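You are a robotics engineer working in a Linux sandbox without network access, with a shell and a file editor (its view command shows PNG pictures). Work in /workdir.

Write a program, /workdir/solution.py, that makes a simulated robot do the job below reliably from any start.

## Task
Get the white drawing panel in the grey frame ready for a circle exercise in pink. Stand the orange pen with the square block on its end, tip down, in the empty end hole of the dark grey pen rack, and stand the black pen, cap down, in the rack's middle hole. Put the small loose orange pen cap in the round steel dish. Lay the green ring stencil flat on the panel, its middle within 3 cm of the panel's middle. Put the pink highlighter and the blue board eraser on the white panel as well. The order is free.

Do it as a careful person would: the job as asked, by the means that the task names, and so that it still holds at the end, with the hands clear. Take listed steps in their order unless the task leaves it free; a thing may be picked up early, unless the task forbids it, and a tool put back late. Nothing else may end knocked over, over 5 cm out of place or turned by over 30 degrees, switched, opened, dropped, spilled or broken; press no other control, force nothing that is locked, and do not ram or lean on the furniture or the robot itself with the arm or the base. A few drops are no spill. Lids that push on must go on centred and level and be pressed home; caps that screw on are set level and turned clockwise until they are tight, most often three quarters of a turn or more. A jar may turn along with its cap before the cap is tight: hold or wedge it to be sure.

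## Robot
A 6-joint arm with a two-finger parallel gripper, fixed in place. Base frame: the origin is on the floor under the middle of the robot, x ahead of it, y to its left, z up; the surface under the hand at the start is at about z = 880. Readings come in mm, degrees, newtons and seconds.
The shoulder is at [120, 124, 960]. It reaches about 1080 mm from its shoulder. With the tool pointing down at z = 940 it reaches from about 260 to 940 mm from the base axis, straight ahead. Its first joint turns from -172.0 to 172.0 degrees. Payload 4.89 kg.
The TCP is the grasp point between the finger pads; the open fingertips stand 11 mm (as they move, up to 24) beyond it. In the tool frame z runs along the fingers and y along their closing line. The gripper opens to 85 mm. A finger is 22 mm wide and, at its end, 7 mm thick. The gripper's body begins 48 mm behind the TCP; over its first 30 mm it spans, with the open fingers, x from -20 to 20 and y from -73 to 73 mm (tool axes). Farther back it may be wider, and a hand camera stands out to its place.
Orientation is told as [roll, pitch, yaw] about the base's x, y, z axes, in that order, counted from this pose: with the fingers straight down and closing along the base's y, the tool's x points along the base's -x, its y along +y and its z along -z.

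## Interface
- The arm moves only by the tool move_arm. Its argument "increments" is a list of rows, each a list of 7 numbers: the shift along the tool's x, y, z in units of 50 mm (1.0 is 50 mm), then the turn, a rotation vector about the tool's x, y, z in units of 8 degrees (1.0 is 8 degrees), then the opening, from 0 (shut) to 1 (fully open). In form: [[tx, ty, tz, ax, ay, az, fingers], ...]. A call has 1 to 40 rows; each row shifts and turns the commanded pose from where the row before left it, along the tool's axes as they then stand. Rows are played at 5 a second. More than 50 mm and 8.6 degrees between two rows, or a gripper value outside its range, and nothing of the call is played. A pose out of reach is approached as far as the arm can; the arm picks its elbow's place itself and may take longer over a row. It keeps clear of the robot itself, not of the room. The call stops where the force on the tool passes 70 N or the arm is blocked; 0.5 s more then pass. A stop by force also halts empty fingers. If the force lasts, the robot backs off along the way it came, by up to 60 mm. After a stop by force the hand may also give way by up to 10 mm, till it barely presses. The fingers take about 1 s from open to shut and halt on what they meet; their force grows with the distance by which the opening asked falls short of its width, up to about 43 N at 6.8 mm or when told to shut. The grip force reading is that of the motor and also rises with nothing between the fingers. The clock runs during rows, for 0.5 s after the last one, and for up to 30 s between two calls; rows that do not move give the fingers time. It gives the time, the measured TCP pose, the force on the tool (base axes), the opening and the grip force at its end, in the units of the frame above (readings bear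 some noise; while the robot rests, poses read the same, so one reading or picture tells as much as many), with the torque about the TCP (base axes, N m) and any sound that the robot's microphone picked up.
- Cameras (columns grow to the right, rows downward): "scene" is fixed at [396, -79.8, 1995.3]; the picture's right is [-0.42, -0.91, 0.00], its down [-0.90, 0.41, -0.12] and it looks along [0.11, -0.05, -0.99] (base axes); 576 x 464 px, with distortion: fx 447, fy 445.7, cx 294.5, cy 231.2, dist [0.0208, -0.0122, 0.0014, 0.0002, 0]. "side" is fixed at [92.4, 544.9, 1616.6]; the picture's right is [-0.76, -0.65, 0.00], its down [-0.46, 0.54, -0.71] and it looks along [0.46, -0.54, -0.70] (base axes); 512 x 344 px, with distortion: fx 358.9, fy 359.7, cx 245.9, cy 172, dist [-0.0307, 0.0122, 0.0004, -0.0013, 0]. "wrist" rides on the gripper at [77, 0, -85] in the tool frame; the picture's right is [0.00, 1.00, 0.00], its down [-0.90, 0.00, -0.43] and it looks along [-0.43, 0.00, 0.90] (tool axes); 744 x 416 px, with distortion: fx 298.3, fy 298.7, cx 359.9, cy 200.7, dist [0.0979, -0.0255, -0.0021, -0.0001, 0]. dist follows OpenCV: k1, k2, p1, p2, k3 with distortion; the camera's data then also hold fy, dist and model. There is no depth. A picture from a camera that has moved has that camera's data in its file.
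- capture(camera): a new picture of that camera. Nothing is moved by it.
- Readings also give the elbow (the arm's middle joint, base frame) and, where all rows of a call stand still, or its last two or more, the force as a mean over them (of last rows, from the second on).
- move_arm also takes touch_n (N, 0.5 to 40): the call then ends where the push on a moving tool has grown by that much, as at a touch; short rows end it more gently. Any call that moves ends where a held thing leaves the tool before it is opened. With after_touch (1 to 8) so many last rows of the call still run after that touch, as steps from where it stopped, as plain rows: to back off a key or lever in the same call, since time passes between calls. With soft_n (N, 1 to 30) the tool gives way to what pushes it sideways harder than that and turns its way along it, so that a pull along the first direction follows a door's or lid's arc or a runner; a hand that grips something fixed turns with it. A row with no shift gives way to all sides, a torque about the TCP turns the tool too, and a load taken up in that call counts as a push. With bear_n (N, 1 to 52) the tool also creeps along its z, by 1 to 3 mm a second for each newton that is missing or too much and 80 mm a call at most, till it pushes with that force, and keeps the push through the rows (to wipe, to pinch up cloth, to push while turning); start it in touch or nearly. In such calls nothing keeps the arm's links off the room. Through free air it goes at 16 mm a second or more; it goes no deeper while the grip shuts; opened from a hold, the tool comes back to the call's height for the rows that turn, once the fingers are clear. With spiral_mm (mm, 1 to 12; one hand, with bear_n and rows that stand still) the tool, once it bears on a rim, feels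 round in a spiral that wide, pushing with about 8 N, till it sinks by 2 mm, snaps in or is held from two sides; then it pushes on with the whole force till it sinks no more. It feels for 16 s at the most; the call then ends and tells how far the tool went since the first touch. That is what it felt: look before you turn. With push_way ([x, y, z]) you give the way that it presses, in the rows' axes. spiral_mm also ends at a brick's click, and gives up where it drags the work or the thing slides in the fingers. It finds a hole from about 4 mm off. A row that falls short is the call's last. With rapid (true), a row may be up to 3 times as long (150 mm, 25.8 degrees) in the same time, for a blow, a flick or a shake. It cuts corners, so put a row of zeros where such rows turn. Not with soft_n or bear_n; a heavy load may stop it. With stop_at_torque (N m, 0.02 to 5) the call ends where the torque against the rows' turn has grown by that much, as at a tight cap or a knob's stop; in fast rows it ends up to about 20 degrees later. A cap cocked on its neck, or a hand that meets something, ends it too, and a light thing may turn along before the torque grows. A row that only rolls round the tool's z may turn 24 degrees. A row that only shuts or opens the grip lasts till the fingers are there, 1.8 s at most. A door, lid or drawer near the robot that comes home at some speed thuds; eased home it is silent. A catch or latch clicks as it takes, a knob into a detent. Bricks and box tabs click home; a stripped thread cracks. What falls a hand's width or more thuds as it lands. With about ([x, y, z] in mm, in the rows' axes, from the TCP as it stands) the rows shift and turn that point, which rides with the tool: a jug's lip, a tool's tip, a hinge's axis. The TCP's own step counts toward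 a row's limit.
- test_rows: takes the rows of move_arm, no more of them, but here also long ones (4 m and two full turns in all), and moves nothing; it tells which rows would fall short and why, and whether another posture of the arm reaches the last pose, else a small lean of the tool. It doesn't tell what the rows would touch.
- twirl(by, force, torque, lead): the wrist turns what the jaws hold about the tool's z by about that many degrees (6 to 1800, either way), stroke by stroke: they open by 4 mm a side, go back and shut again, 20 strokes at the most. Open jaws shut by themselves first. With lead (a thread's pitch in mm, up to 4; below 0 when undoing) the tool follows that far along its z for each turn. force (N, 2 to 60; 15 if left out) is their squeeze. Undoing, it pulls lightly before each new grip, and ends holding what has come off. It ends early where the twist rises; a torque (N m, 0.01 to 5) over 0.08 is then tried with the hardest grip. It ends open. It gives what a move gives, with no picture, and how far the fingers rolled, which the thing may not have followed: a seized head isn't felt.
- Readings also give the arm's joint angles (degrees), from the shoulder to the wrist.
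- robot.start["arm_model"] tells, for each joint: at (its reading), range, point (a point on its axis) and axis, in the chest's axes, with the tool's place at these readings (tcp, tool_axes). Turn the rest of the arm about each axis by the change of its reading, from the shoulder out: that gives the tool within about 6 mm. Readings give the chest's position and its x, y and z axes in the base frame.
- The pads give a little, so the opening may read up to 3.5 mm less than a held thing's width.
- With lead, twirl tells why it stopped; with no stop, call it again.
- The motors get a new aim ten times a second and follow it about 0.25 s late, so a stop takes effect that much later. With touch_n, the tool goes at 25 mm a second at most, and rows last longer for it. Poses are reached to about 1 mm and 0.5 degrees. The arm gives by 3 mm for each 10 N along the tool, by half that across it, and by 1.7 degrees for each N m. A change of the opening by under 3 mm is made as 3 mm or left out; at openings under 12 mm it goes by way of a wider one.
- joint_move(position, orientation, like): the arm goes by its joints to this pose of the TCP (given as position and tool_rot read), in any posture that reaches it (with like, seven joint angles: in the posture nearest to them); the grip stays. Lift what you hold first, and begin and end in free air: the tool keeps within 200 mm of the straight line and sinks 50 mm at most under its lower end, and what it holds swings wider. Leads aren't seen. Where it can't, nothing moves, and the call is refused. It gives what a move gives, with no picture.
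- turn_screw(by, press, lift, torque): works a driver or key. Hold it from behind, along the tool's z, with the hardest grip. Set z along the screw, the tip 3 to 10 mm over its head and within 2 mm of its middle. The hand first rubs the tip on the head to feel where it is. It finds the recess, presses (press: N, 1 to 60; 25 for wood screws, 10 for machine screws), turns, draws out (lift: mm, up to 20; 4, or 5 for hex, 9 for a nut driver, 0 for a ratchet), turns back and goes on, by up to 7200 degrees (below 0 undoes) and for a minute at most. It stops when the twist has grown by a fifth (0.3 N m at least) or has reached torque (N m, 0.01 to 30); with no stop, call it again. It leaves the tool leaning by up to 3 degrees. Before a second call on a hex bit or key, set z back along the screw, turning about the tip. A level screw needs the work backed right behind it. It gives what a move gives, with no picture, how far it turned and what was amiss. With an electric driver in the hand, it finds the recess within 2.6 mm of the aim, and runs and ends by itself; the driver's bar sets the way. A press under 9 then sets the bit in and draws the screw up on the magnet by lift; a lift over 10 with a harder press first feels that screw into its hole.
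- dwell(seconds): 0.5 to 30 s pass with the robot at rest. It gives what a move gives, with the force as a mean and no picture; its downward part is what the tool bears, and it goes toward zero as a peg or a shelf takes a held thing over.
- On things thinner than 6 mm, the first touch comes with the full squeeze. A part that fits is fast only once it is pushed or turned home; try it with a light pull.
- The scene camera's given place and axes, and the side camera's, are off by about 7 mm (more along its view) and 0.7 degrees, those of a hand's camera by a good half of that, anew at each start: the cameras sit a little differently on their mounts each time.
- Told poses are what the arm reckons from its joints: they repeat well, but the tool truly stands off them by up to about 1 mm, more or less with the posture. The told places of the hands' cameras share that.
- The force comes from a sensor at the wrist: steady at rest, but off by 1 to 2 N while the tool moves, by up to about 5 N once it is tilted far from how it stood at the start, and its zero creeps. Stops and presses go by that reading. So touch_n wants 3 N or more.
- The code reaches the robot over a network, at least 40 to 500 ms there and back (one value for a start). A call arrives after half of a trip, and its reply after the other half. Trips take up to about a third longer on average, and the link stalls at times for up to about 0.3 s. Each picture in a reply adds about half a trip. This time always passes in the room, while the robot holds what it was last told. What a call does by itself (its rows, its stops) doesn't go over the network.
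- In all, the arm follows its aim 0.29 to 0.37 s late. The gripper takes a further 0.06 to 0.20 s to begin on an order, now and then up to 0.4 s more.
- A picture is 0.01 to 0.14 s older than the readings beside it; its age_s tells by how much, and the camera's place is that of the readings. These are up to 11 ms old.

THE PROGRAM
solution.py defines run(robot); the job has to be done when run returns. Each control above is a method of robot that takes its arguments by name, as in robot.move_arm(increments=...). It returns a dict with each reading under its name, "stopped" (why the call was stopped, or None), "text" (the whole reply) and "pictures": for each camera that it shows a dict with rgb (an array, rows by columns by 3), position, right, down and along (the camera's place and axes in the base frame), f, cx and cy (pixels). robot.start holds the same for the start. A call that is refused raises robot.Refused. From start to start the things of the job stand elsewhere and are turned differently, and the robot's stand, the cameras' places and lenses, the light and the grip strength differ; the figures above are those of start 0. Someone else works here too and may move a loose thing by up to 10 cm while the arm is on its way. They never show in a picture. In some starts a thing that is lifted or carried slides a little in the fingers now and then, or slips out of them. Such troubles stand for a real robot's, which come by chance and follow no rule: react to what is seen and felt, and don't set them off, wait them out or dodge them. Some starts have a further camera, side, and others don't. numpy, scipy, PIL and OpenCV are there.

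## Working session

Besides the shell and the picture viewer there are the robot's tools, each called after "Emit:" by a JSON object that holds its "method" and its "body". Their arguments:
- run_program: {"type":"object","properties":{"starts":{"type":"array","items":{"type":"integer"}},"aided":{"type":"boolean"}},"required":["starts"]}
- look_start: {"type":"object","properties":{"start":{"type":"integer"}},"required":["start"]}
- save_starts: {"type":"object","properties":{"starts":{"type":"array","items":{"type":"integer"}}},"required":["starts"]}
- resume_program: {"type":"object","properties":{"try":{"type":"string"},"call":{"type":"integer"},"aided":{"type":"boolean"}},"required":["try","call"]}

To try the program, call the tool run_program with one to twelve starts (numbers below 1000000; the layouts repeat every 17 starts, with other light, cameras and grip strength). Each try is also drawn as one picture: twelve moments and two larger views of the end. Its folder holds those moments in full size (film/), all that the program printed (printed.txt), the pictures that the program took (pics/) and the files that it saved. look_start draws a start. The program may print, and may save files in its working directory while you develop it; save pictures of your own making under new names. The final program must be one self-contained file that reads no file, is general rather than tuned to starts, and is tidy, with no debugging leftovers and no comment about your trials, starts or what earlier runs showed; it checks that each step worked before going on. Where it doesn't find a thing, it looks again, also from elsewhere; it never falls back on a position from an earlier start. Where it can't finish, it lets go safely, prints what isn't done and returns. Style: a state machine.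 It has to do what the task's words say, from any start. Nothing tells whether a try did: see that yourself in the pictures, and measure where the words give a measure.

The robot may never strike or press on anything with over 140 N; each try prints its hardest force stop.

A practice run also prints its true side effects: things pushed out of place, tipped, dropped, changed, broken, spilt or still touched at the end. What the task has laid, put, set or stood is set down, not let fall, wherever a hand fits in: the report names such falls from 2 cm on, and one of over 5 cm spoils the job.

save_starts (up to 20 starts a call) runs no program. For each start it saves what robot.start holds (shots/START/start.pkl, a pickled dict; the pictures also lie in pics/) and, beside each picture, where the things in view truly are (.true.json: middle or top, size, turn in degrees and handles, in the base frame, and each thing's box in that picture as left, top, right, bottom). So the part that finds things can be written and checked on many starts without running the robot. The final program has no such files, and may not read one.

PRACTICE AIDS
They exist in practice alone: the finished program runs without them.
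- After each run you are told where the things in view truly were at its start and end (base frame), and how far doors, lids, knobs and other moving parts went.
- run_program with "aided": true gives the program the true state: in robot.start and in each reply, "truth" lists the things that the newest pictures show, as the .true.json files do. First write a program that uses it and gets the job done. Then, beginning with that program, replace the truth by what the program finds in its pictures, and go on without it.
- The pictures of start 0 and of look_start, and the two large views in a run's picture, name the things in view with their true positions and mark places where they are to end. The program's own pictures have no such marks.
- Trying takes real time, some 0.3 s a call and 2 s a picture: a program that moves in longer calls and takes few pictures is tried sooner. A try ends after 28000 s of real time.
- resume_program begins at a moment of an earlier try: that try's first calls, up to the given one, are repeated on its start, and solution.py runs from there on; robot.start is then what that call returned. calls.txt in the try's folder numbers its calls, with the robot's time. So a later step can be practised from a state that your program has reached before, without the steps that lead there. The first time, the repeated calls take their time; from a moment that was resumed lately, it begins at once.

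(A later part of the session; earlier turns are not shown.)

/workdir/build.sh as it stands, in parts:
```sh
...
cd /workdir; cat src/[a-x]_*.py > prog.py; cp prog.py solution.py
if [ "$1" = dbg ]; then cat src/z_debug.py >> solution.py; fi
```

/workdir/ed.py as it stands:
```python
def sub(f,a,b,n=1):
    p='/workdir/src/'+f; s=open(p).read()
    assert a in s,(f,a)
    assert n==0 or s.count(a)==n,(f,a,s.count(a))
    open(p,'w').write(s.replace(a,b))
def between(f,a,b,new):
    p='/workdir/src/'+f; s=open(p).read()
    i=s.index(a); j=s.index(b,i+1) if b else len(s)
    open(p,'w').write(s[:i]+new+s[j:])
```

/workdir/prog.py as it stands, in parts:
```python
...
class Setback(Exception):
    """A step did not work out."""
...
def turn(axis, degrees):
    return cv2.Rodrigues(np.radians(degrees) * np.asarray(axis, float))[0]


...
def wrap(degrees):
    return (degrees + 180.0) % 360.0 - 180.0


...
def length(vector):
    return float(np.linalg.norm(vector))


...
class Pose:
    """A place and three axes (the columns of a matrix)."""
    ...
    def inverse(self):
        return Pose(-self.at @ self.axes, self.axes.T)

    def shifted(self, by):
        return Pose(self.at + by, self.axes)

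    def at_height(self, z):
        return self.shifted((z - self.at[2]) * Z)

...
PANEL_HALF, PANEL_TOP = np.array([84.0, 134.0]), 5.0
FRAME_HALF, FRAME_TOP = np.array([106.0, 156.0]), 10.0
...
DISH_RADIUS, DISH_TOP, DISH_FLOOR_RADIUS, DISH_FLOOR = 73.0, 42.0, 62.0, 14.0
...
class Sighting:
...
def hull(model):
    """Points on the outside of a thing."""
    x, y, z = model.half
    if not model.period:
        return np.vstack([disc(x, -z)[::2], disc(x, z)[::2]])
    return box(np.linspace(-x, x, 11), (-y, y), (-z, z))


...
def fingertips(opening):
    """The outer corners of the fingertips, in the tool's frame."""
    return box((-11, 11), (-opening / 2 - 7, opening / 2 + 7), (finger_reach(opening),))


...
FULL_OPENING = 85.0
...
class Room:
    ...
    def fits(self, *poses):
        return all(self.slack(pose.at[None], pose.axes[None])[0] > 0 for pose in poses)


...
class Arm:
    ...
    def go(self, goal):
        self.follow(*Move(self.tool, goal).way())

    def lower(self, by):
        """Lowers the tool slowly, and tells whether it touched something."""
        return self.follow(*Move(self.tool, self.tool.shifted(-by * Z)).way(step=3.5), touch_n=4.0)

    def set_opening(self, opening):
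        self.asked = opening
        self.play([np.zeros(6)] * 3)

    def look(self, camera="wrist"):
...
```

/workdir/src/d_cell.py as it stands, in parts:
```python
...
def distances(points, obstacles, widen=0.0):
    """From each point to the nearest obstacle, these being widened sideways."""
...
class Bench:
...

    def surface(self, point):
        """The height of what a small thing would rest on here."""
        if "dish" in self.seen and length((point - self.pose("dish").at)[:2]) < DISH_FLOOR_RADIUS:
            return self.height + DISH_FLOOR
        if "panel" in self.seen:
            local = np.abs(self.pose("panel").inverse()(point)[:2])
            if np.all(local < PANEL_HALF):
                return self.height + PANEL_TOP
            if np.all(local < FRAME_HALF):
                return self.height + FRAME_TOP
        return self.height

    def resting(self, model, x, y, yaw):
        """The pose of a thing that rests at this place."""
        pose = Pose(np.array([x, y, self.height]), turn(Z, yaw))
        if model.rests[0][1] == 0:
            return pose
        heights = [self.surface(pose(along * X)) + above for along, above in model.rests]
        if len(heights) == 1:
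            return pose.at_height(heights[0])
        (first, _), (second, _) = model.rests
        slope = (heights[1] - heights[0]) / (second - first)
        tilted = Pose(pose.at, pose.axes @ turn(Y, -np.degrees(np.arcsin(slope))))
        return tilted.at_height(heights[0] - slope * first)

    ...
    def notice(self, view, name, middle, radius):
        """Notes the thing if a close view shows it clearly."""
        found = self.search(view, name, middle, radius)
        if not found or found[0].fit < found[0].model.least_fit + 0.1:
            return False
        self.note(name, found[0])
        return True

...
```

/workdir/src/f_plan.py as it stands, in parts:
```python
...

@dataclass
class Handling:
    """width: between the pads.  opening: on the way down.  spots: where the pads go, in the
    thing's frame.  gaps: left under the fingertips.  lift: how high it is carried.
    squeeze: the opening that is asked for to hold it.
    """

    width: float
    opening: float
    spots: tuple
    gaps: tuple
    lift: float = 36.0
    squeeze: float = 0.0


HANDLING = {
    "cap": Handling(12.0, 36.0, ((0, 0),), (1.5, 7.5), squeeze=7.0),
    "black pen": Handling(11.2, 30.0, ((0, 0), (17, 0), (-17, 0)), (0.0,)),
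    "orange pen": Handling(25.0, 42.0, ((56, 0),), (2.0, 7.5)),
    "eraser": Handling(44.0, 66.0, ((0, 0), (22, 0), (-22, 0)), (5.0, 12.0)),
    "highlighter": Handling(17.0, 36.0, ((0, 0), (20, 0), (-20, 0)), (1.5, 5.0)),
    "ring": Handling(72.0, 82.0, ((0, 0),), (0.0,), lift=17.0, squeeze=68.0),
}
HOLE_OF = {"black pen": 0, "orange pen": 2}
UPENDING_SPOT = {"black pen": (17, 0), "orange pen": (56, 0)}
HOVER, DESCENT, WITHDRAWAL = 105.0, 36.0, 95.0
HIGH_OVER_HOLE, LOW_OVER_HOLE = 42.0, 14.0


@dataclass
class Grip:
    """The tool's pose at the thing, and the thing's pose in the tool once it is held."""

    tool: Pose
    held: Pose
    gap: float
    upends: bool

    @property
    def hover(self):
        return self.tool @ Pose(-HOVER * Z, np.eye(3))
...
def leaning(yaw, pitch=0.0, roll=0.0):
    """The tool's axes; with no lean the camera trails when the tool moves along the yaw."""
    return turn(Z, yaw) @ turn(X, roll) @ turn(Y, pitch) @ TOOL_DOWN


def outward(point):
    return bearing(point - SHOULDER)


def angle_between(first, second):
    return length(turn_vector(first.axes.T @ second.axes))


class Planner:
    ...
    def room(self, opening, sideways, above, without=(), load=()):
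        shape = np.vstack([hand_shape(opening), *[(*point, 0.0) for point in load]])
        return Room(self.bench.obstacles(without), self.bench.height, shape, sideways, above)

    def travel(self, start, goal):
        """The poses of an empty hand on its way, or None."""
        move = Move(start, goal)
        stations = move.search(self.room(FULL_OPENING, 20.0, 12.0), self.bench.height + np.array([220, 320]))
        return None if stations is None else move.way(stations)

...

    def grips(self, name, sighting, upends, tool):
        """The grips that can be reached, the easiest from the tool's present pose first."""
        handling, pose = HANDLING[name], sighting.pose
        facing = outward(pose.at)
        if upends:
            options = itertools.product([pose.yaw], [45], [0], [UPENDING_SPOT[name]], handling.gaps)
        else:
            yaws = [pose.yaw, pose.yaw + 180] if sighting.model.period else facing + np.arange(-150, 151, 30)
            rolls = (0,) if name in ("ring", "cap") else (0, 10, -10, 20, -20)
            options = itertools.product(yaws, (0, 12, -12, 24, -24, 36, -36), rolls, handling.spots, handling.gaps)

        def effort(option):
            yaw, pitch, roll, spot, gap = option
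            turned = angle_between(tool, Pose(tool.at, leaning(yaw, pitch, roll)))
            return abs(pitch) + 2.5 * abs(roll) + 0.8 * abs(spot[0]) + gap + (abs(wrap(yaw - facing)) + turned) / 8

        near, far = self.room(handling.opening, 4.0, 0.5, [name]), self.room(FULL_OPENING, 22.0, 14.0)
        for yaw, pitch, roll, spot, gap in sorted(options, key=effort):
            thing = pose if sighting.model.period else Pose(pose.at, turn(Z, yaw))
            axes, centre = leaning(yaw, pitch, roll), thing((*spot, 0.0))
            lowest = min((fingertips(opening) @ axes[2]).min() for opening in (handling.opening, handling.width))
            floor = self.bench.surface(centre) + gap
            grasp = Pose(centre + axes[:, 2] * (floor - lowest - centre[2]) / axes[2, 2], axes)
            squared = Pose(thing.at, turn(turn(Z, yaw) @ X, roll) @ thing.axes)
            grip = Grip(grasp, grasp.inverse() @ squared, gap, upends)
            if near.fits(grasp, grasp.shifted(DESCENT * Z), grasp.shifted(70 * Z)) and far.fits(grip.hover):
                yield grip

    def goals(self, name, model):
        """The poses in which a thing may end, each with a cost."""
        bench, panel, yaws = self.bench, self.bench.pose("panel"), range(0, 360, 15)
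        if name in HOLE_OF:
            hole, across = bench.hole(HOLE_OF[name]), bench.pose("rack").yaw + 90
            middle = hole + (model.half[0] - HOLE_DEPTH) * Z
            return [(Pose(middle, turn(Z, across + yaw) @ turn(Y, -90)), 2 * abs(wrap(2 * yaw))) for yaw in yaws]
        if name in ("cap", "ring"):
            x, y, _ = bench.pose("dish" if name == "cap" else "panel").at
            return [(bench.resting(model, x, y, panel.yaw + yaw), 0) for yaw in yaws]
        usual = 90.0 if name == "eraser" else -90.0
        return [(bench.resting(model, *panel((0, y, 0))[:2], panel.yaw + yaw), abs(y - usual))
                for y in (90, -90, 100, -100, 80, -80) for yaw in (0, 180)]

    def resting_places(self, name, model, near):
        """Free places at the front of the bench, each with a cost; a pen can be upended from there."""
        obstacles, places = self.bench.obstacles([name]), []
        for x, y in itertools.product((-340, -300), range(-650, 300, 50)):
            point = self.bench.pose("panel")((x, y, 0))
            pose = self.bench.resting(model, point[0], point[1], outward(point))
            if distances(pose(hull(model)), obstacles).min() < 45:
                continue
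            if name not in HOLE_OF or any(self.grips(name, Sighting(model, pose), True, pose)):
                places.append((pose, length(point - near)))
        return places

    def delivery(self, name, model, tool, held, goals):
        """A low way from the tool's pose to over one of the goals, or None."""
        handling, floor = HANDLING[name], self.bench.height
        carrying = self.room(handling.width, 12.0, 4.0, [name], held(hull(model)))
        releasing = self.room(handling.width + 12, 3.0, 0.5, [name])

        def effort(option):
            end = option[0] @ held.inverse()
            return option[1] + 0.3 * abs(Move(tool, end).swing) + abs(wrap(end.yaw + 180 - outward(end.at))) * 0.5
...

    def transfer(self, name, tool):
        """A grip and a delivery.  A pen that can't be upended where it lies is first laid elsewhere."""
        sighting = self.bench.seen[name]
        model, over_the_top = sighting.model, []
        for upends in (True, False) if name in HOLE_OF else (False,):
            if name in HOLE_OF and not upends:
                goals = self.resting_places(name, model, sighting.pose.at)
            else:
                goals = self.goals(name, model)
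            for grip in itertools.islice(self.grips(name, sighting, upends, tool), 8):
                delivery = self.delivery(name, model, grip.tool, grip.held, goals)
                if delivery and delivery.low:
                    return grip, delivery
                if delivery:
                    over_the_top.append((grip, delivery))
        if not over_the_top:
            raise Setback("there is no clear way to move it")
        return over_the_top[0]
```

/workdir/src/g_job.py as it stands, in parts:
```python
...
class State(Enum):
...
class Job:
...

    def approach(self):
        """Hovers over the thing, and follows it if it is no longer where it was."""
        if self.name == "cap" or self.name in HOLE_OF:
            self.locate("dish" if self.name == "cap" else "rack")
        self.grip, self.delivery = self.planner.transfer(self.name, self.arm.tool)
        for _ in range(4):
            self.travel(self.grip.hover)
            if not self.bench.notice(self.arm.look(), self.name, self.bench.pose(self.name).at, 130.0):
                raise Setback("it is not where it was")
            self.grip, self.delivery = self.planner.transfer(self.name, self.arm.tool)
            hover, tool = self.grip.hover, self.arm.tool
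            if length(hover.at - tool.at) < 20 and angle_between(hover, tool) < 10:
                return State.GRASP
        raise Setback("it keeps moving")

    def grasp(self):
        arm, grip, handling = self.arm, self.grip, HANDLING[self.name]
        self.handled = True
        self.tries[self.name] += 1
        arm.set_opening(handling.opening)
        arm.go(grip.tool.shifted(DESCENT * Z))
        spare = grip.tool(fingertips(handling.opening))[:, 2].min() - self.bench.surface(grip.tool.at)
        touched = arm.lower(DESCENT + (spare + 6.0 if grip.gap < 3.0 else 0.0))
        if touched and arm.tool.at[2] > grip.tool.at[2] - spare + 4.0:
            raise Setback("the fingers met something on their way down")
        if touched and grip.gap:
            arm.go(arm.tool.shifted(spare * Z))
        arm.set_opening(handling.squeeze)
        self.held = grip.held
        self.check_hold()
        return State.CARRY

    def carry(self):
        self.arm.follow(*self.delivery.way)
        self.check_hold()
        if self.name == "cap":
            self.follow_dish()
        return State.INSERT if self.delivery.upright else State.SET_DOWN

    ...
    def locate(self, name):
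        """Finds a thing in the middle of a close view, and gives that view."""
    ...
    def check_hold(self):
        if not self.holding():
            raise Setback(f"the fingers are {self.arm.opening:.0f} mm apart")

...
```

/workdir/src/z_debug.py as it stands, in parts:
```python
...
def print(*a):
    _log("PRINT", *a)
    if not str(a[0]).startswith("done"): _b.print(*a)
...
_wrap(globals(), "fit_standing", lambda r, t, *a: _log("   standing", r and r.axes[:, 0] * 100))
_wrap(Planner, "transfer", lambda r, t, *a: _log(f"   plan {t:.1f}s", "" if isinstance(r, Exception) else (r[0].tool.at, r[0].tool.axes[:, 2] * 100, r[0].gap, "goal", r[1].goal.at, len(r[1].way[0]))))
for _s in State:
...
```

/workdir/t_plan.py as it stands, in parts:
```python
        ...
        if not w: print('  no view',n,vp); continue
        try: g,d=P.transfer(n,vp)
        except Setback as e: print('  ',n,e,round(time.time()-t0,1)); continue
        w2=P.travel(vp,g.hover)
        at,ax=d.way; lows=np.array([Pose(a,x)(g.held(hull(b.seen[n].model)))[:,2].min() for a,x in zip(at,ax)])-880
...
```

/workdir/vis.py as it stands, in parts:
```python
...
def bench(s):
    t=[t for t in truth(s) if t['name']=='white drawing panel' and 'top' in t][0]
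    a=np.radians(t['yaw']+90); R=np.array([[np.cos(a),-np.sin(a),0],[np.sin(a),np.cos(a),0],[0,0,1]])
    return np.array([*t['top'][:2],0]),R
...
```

View /workdir/runs/014_start2/film.png

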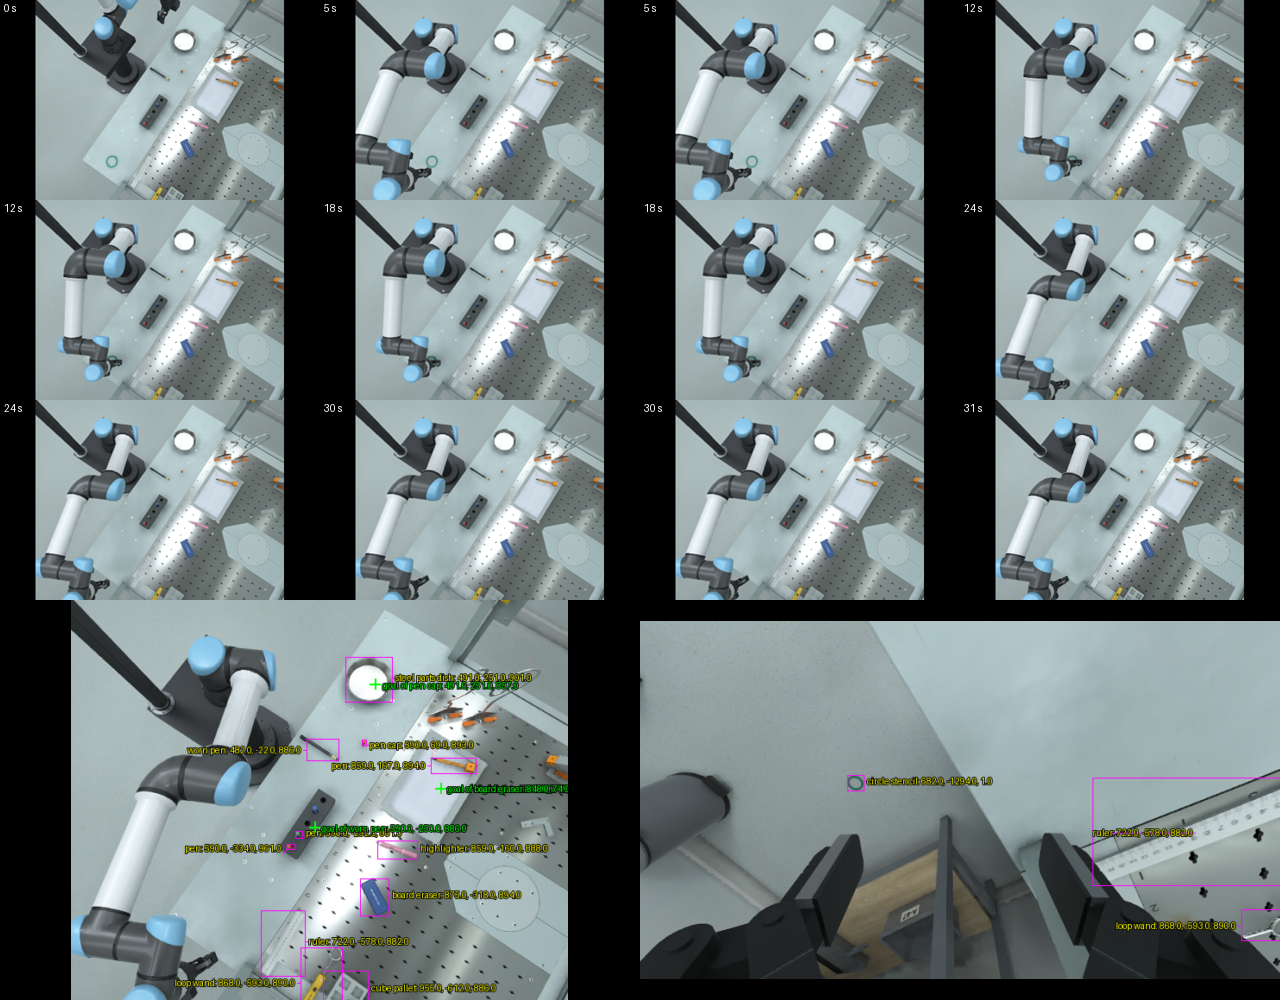

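```bash
cd /workdir && export OMP_NUM_THREADS=1 OPENBLAS_NUM_THREADS=1; python - <<'E'
from ed import *
between('d_cell.py','    def surface(self, point):','    def resting(self','''    def surface(self, points):
        """The height of what a small thing would rest on at these points."""
        heights = np.zeros(np.shape(points)[:-1])
        if "panel" in self.seen:
            local = np.abs(self.pose("panel").inverse()(points)[..., :2])
            heights[np.all(local < FRAME_HALF, axis=-1)] = FRAME_TOP
            heights[np.all(local < PANEL_HALF, axis=-1)] = PANEL_TOP
        if "dish" in self.seen:
            heights[np.linalg.norm((points - self.pose("dish").at)[..., :2], axis=-1) < DISH_FLOOR_RADIUS] = DISH_FLOOR
        return self.height + heights

''')
between('f_plan.py','@dataclass\nclass Handling:','@dataclass\nclass Delivery:','''@dataclass
class Handling:
    """How a thing is held.

    width: between the pads.  opening: on the way down.  squeeze: the opening asked for to hold it.
    spots: where along its length the pads may go.  gaps: left under the fingertips.
    pitches, rolls: how the tool may lean.  lift: how high it is carried.
    """

    width: float
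    opening: float
    spots: tuple
    gaps: tuple
    pitches: tuple = (0, 12, -12, 24, -24, 36, -36)
    rolls: tuple = (0, 10, -10, 20, -20)
    squeeze: float = 0.0
    lift: float = 36.0


HANDLING = {
    "cap": Handling(12.0, 36.0, (0, 7, -7), (1.5, 7.5), rolls=(0,), squeeze=7.0),
    "black pen": Handling(11.2, 30.0, (0, 17, -17, 35, -35), (0.0,)),
    "orange pen": Handling(25.0, 42.0, (56,), (2.0, 7.5)),
    "eraser": Handling(44.0, 66.0, (0, 22, -22), (5.0, 12.0)),
    "highlighter": Handling(17.0, 36.0, (0, 20, -20, 38, -38), (1.5, 5.0)),
    "ring": Handling(72.0, 82.0, (0, 7, -7), (0.0,), pitches=(0,), rolls=(0,), squeeze=68.0, lift=19.0),
}
HOLE_OF = {"black pen": 0, "orange pen": 2}
UPENDING_SPOT = {"black pen": 17, "orange pen": 56}
HOVER, DESCENT, WITHDRAWAL = 105.0, 36.0, 65.0
HIGH_OVER_HOLE, LOW_OVER_HOLE = 42.0, 14.0


@dataclass
class Grip:
    """The tool's pose at the thing, and the thing's pose in the tool once it is held.

    floor: the height of what is under the fingertips.  gap: how far over it they are to shut.
    """

    tool: Pose
    held: Pose
    floor: float
    gap: float

    @property
    def hover(self):
        return self.tool @ Pose(-HOVER * Z, np.eye(3))


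''')
between('f_plan.py','    def grips(self','    def goals(self','''    def grip(self, name, sighting, yaw, pitch, roll, spot, gap):
        handling, pose = HANDLING[name], sighting.pose
        thing = pose if sighting.model.period else Pose(pose.at, turn(Z, yaw))
        axes, centre = leaning(yaw, pitch, roll), thing(spot * X)
        tips = np.vstack([fingertips(handling.opening), fingertips(handling.width)]) @ axes.T
        floor = self.bench.surface(centre + tips - tips.mean(axis=0)).max()
        tool = Pose(centre + axes[:, 2] * (floor + gap - tips[:, 2].min() - centre[2]) / axes[2, 2], axes)
        squared = Pose(thing.at, turn(turn(Z, yaw) @ X, roll) @ thing.axes)
        if name == "ring":
            squared = squared.at_height(floor + sighting.model.half[2])
        return Grip(tool, tool.inverse() @ squared, floor, gap)

    def grips(self, name, sighting, upends, tool):
        """The grips that can be reached, the easiest from the tool's present pose first."""
        handling, pose = HANDLING[name], sighting.pose
        if upends:
            options = itertools.product([pose.yaw], [45], [0], [UPENDING_SPOT[name]], handling.gaps)
        else:
            yaws = pose.yaw + np.array([0, 180]) if sighting.model.period else \\
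                self.bench.pose("panel").yaw + np.arange(0, 360, 30)
            options = itertools.product(yaws, handling.pitches, handling.rolls, handling.spots, handling.gaps)

        def effort(option):
            (yaw, pitch, roll, spot, gap), grip = option
            turning = abs(wrap(yaw - outward(pose.at))) + angle_between(tool, grip.tool)
            too_high = max(grip.floor + gap - pose.at[2], 0.0)
            return abs(pitch) + 2.5 * abs(roll) + 0.8 * abs(spot) + gap + turning / 8 + 30 * too_high

        near, far = self.room(handling.opening, 4.0, 0.5, [name]), self.room(FULL_OPENING, 22.0, 14.0)
        for _, grip in sorted(((option, self.grip(name, sighting, *option)) for option in options), key=effort):
            if near.fits(*(grip.tool.shifted(up * Z) for up in (0, DESCENT, 70))) and far.fits(grip.hover):
                yield grip

''')
between('f_plan.py','    def resting_places(self','    def delivery(self','''    def resting_places(self, name, model, near):
        """Free places at the front of the bench, each with a cost."""
        obstacles, places = self.bench.obstacles([name]), []
        for x, y in itertools.product((-340, -300), range(-650, 300, 50)):
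            point = self.bench.pose("panel")((x, y, 0))
            pose = self.bench.resting(model, point[0], point[1], outward(point))
            if distances(pose(hull(model)), obstacles).min() > 45:
                places.append((pose, length(point - near)))
        return sorted(places, key=lambda place: place[1])

''')
between('f_plan.py','    def transfer(self','','''    def direct(self, name, sighting, tool, goals, upends):
        """A grip and a delivery to one of the goals, a low one if there is any; or None."""
        high = None
        for grip in itertools.islice(self.grips(name, sighting, upends, tool), 8):
            delivery = self.delivery(name, sighting.model, grip.tool, grip.held, goals)
            if delivery and delivery.low:
                return grip, delivery
            high = high or delivery and (grip, delivery)
        return high

    def transfer(self, name, tool):
        """As direct, to where the thing belongs.  A pen may first have to go where it can be upended."""
        sighting = self.bench.seen[name]
        model, goals = sighting.model, self.goals(name, sighting.model)
        plan = self.direct(name, sighting, tool, goals, name in HOLE_OF)
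        if plan or name not in HOLE_OF:
            return plan
        for place in self.resting_places(name, model, sighting.pose.at)[:10]:
            if self.direct(name, Sighting(model, place[0]), tool, goals, True):
                plan = self.direct(name, sighting, tool, [place], False)
                if plan:
                    return plan
        return None


''')
between('g_job.py','    def approach(self):','    def carry(self):','''    def approach(self):
        """Hovers over the thing, and follows it if it has moved.  What is blocked waits for the next round."""
        if self.name == "cap" or self.name in HOLE_OF:
            self.locate("dish" if self.name == "cap" else "rack")
        for looks in range(5):
            plan = self.planner.transfer(self.name, self.arm.tool)
            if not plan:
                print(f"{self.name}: there is no clear way to move it now")
                return State.CHOOSE
            self.grip, self.delivery = plan
            hover, tool = self.grip.hover, self.arm.tool
            if looks and length(hover.at - tool.at) < 20 and angle_between(hover, tool) < 10:
                return State.GRASP
            self.travel(hover)
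            if not self.bench.notice(self.arm.look(), self.name, self.bench.pose(self.name).at, 130.0):
                raise Setback("it is not where it was")
        raise Setback("it keeps moving")

    def grasp(self):
        """Lowers the open fingers round the thing, to a touch of the bench if it is low, and shuts them."""
        arm, grip, handling = self.arm, self.grip, HANDLING[self.name]
        self.handled = True
        self.tries[self.name] += 1
        arm.set_opening(handling.opening)
        arm.go(grip.tool.shifted(DESCENT * Z))
        spare = grip.tool(fingertips(handling.opening))[:, 2].min() - grip.floor
        touched = arm.lower(DESCENT + (spare + 6.0 if grip.gap < 3.0 else 0.0))
        if touched and arm.tool.at[2] > grip.tool.at[2] - spare + 4.0:
            raise Setback("the fingers met something on their way down")
        if touched and grip.gap:
            arm.go(arm.tool.shifted(spare * Z))
        arm.set_opening(handling.squeeze)
        self.held = grip.held
        self.check_hold()
        return State.CARRY

''')
s=open('t_plan.py').read()
s=s.replace("""        try: g,d=P.transfer(n,vp)
        except Setback as e: print('  ',n,e,round(time.time()-t0,1)); continue
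""","""        r=P.transfer(n,vp)
        if not r: print('  ',n,'NO PLAN',round(time.time()-t0,1)); continue
        g,d=r
""")
open('t_plan.py','w').write(s)
sub('z_debug.py','"" if isinstance(r, Exception) else (r[0].tool.at','"" if not r or isinstance(r, Exception) else (r[0].tool.at')
E
./build.sh dbg; python t_plan.py 6 7 0| cut -c1-130
```

```text
== 6
   cap NO PLAN 0.9
   black pen    rows 15/15/43 lean [ 45.   0. -45.] gap 0.0 off 12 h 34/110 goal [-258. -324.   78.] yaw -15 t=2.5
   orange pen   rows 17/6/21 lean [-24.   0. -28.] gap 2.0 off 53 h 31/31 goal [-300. -100.    9.] yaw -13 t=2.7
   orange pen   rows 7/12/28 lean [ 45.   0. -58.] gap 2.0 off 37 h 48/110 goal [-258. -240.   74.] yaw 0 t=1.9
   eraser       rows 9/16/18 lean [ 0.  0. -7.] gap 5.0 off 0 h 36/36 goal [ -0. -80.  19.] yaw 0 t=0.5
   highlighter  rows 9/12/25 lean [-12.   0. -10.] gap 1.5 off 0 h 36/36 goal [ 0. 80. 14.] yaw 0 t=1.2
   ring         rows 25/8/42 lean [   0.    0. -105.] gap 0.0 off 0 h 19/32 goal [0. 0. 6.] yaw 0 t=2.1
== 7
   cap          rows 12/7/12 lean [  0.   0. -45.] gap 1.5 off 0 h 51/51 goal [-376.   61.   28.] yaw 15 t=0.6
   black pen    rows 8/12/49 lean [ 45.   0. -45.] gap 0.0 off 12 h 33/110 goal [-258. -324.   78.] yaw -180 t=2.4
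   orange pen   rows 35/9/18 lean [  0.   0. -28.] gap 2.0 off 56 h 31/31 goal [-300. -100.    9.] yaw -10 t=1.5
   orange pen   rows 10/16/33 lean [ 45.   0. -55.] gap 2.0 off 37 h 98/110 goal [-258. -240.   74.] yaw -30 t=1.3
   eraser       rows 5/18/21 lean [   0.    0. -157.] gap 5.0 off 0 h 36/36 goal [ 0. 80. 19.] yaw 0 t=0.3
   highlighter  rows 13/18/21 lean [   0.    0. -155.] gap 1.5 off 0 h 36/36 goal [  0. -90.  14.] yaw 0 t=0.4
   ring         rows 20/10/37 lean [   0.    0. -105.] gap 0.0 off 0 h 19/19 goal [0. 0. 6.] yaw 0 t=1.0
== 0
   cap          rows 7/7/17 lean [ 0.  0. -0.] gap 1.5 off 0 h 36/51 goal [-358.  163.   28.] yaw 30 t=1.0
   black pen    rows 9/11/41 lean [45.  0. -0.] gap 0.0 off 12 h 43/110 goal [-258. -324.   78.] yaw 0 t=1.9
   orange pen   rows 19/12/16 lean [ 0.  0. 17.] gap 2.0 off 56 h 31/31 goal [-300.    0.    9.] yaw 10 t=2.8
   orange pen   rows 7/12/34 lean [45.  0. 10.] gap 2.0 off 37 h 98/110 goal [-258. -240.   74.] yaw 0 t=2.1
   eraser       rows 7/6/17 lean [  0.   0. -15.] gap 5.0 off 0 h 36/36 goal [ 0. 90. 19.] yaw 0 t=0.4
   highlighter  rows 14/16/17 lean [-12.   0.  56.] gap 1.5 off 0 h 36/36 goal [  0. -90.  14.] yaw 0 t=0.5
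   ring         rows 22/7/33 lean [  0.   0. -60.] gap 0.0 off 0 h 19/19 goal [0. 0. 6.] yaw 0 t=0.8
```

```bash
cd /workdir && ls && wc -l src/*.py && cat build.sh && cat src/f_plan.py
```

```text
build.sh
ed.py
ex_ring.py
exlib.py
lg.sh
mont.py
o1.txt
o2.txt
pics
prog.py
runs
shots
solution.py
src
start0
t_k.py
t_p.py
t_plan.py
t_scene.py
t_self.py
t_self2.py
t_self3.py
t_self4.py
tl.py
v
vis.py
  101 src/a_head.py
  107 src/b_models.py
  299 src/c_vision.py
  182 src/d_cell.py
  247 src/e_arm.py
  223 src/f_plan.py
  319 src/g_job.py
   59 src/z_debug.py
 1537 total
#!/bin/bash
cd /workdir; cat src/[a-x]_*.py > prog.py; cp prog.py solution.py
if [ "$1" = dbg ]; then cat src/z_debug.py >> solution.py; fi
# --------------------------------------------------------------------------
# Where to look from, how to hold a thing and where to take it
# --------------------------------------------------------------------------


@dataclass
class Handling:
    """How a thing is held.

    width: between the pads.  opening: on the way down.  squeeze: the opening asked for to hold it.
    spots: where along its length the pads may go.  gaps: left under the fingertips.
    pitches, rolls: how the tool may lean.  lift: how high it is carried.
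    """

    width: float
    opening: float
    spots: tuple
    gaps: tuple
    pitches: tuple = (0, 12, -12, 24, -24, 36, -36)
    rolls: tuple = (0, 10, -10, 20, -20)
    squeeze: float = 0.0
    lift: float = 36.0


HANDLING = {
    "cap": Handling(12.0, 36.0, (0, 7, -7), (1.5, 7.5), rolls=(0,), squeeze=7.0),
    "black pen": Handling(11.2, 30.0, (0, 17, -17, 35, -35), (0.0,)),
    "orange pen": Handling(25.0, 42.0, (56,), (2.0, 7.5)),
    "eraser": Handling(44.0, 66.0, (0, 22, -22), (5.0, 12.0)),
    "highlighter": Handling(17.0, 36.0, (0, 20, -20, 38, -38), (1.5, 5.0)),
    "ring": Handling(72.0, 82.0, (0, 7, -7), (0.0,), pitches=(0,), rolls=(0,), squeeze=68.0, lift=19.0),
}
HOLE_OF = {"black pen": 0, "orange pen": 2}
UPENDING_SPOT = {"black pen": 17, "orange pen": 56}
HOVER, DESCENT, WITHDRAWAL = 105.0, 36.0, 65.0
HIGH_OVER_HOLE, LOW_OVER_HOLE = 42.0, 14.0


@dataclass
class Grip:
    """The tool's pose at the thing, and the thing's pose in the tool once it is held.

    floor: the height of what is under the fingertips.  gap: how far over it they are to shut.
    """

    tool: Pose
    held: Pose
    floor: float
    gap: float

    @property
    def hover(self):
        return self.tool @ Pose(-HOVER * Z, np.eye(3))


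@dataclass
class Delivery:
    """The thing's pose at the end, and the tool's poses on the way to over there."""

    goal: Pose
    way: tuple
    low: bool

    @property
    def upright(self):
        return self.goal.axes[2, 0] > 0.9


def leaning(yaw, pitch=0.0, roll=0.0):
    """The tool's axes; with no lean the camera trails when the tool moves along the yaw."""
    return turn(Z, yaw) @ turn(X, roll) @ turn(Y, pitch) @ TOOL_DOWN


def outward(point):
    return bearing(point - SHOULDER)


def angle_between(first, second):
    return length(turn_vector(first.axes.T @ second.axes))


class Planner:
    def __init__(self, bench, mount):
        self.bench = bench
        self.mount = mount

    def room(self, opening, sideways, above, without=(), load=()):
        shape = np.vstack([hand_shape(opening), *[(*point, 0.0) for point in load]])
        return Room(self.bench.obstacles(without), self.bench.height, shape, sideways, above)

    def travel(self, start, goal):
        """The poses of an empty hand on its way, or None."""
        move = Move(start, goal)
        stations = move.search(self.room(FULL_OPENING, 20.0, 12.0), self.bench.height + np.array([220, 320]))
        return None if stations is None else move.way(stations)

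    def viewpoints(self, point, distance, tilt, swing):
        """Tool poses from which the wrist camera sees a point, the nearest to the wish first."""
        room = self.room(FULL_OPENING, 24.0, 16.0)
        ray = self.mount((0.0, -0.15 * distance, distance))
        squint = np.degrees(np.arccos(self.mount.axes[2, 2]))
        changes = itertools.product((0, 25, -25, 50, -50, 85, -85), (0, 12, -15, 25), (0, 60, 120))
        for turned, tilted, raised in sorted(changes, key=lambda change: np.abs(change) @ (1, 3, 0.8)):
            axes = leaning(outward(point) + swing + turned, -squint - tilt - tilted)
            pose = Pose(point - axes @ ray + raised * Z, axes)
            if room.fits(pose):
                yield pose

    def grip(self, name, sighting, yaw, pitch, roll, spot, gap):
        handling, pose = HANDLING[name], sighting.pose
        thing = pose if sighting.model.period else Pose(pose.at, turn(Z, yaw))
        axes, centre = leaning(yaw, pitch, roll), thing(spot * X)
        tips = np.vstack([fingertips(handling.opening), fingertips(handling.width)]) @ axes.T
        floor = self.bench.surface(centre + tips - tips.mean(axis=0)).max()
        tool = Pose(centre + axes[:, 2] * (floor + gap - tips[:, 2].min() - centre[2]) / axes[2, 2], axes)
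        squared = Pose(thing.at, turn(turn(Z, yaw) @ X, roll) @ thing.axes)
        if name == "ring":
            squared = squared.at_height(floor + sighting.model.half[2])
        return Grip(tool, tool.inverse() @ squared, floor, gap)

    def grips(self, name, sighting, upends, tool):
        """The grips that can be reached, the easiest from the tool's present pose first."""
        handling, pose = HANDLING[name], sighting.pose
        if upends:
            options = itertools.product([pose.yaw], [45], [0], [UPENDING_SPOT[name]], handling.gaps)
        else:
            yaws = pose.yaw + np.array([0, 180]) if sighting.model.period else \
                self.bench.pose("panel").yaw + np.arange(0, 360, 30)
            options = itertools.product(yaws, handling.pitches, handling.rolls, handling.spots, handling.gaps)

        def effort(option):
            (yaw, pitch, roll, spot, gap), grip = option
            turning = abs(wrap(yaw - outward(pose.at))) + angle_between(tool, grip.tool)
            too_high = max(grip.floor + gap - pose.at[2], 0.0)
            return abs(pitch) + 2.5 * abs(roll) + 0.8 * abs(spot) + gap + turning / 8 + 30 * too_high

        near, far = self.room(handling.opening, 4.0, 0.5, [name]), self.room(FULL_OPENING, 22.0, 14.0)
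        for _, grip in sorted(((option, self.grip(name, sighting, *option)) for option in options), key=effort):
            if near.fits(*(grip.tool.shifted(up * Z) for up in (0, DESCENT, 70))) and far.fits(grip.hover):
                yield grip

    def goals(self, name, model):
        """The poses in which a thing may end, each with a cost."""
        bench, panel, yaws = self.bench, self.bench.pose("panel"), range(0, 360, 15)
        if name in HOLE_OF:
            hole, across = bench.hole(HOLE_OF[name]), bench.pose("rack").yaw + 90
            middle = hole + (model.half[0] - HOLE_DEPTH) * Z
            return [(Pose(middle, turn(Z, across + yaw) @ turn(Y, -90)), 2 * abs(wrap(2 * yaw))) for yaw in yaws]
        if name in ("cap", "ring"):
            x, y, _ = bench.pose("dish" if name == "cap" else "panel").at
            return [(bench.resting(model, x, y, panel.yaw + yaw), 0) for yaw in yaws]
        usual = 90.0 if name == "eraser" else -90.0
        return [(bench.resting(model, *panel((0, y, 0))[:2], panel.yaw + yaw), abs(y - usual))
                for y in (90, -90, 100, -100, 80, -80) for yaw in (0, 180)]

    def resting_places(self, name, model, near):
        """Free places at the front of the bench, each with a cost."""
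        obstacles, places = self.bench.obstacles([name]), []
        for x, y in itertools.product((-340, -300), range(-650, 300, 50)):
            point = self.bench.pose("panel")((x, y, 0))
            pose = self.bench.resting(model, point[0], point[1], outward(point))
            if distances(pose(hull(model)), obstacles).min() > 45:
                places.append((pose, length(point - near)))
        return sorted(places, key=lambda place: place[1])

    def delivery(self, name, model, tool, held, goals):
        """A low way from the tool's pose to over one of the goals, or None."""
        handling, floor = HANDLING[name], self.bench.height
        carrying = self.room(handling.width, 12.0, 4.0, [name], held(hull(model)))
        releasing = self.room(handling.width + 12, 3.0, 0.5, [name])

        def effort(option):
            end = option[0] @ held.inverse()
            return option[1] + 0.3 * abs(Move(tool, end).swing) + abs(wrap(end.yaw + 180 - outward(end.at))) * 0.5

        tried = 0
        for goal, _ in sorted(goals, key=effort):
            end, upright = goal @ held.inverse(), goal.axes[2, 0] > 0.9
            foot = held(-model.half[0] * X if upright else -model.half[2] * Z)
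            height = floor + handling.lift
            arrival = floor + RACK_TOP + HIGH_OVER_HOLE if upright else \
                floor + DISH_TOP + 9 if name == "cap" else height
            over = end.shifted((arrival - end(foot)[2]) * Z)
            if not (releasing.fits(end, end @ Pose(-WITHDRAWAL * Z, np.eye(3)))
                    and carrying.fits(over, over if upright else end.shifted(12 * Z))):
                continue
            lifted = tool.shifted(max(height - tool(foot)[2], 0.0) * Z)
            move = Move(lifted, over, foot)
            stations = move.search(carrying, height + np.array([0, 13, 25, 140]), 0.06,
                                   lambda places: self.bench.covers(places, 50.0))
            if stations is not None:
                low = stations[:, 2].max() < max(arrival, height + 25) + 1
                return Delivery(goal, move.way([(*tool(foot), 0, 0), *stations], step=32.0), low)
            tried += 1
            if tried == 2:
                break
        return None

    def direct(self, name, sighting, tool, goals, upends):
        """A grip and a delivery to one of the goals, a low one if there is any; or None."""
        high = None
        for grip in itertools.islice(self.grips(name, sighting, upends, tool), 8):
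            delivery = self.delivery(name, sighting.model, grip.tool, grip.held, goals)
            if delivery and delivery.low:
                return grip, delivery
            high = high or delivery and (grip, delivery)
        return high

    def transfer(self, name, tool):
        """As direct, to where the thing belongs.  A pen may first have to go where it can be upended."""
        sighting = self.bench.seen[name]
        model, goals = sighting.model, self.goals(name, sighting.model)
        plan = self.direct(name, sighting, tool, goals, name in HOLE_OF)
        if plan or name not in HOLE_OF:
            return plan
        for place in self.resting_places(name, model, sighting.pose.at)[:10]:
            if self.direct(name, Sighting(model, place[0]), tool, goals, True):
                plan = self.direct(name, sighting, tool, [place], False)
                if plan:
                    return plan
        return None
```

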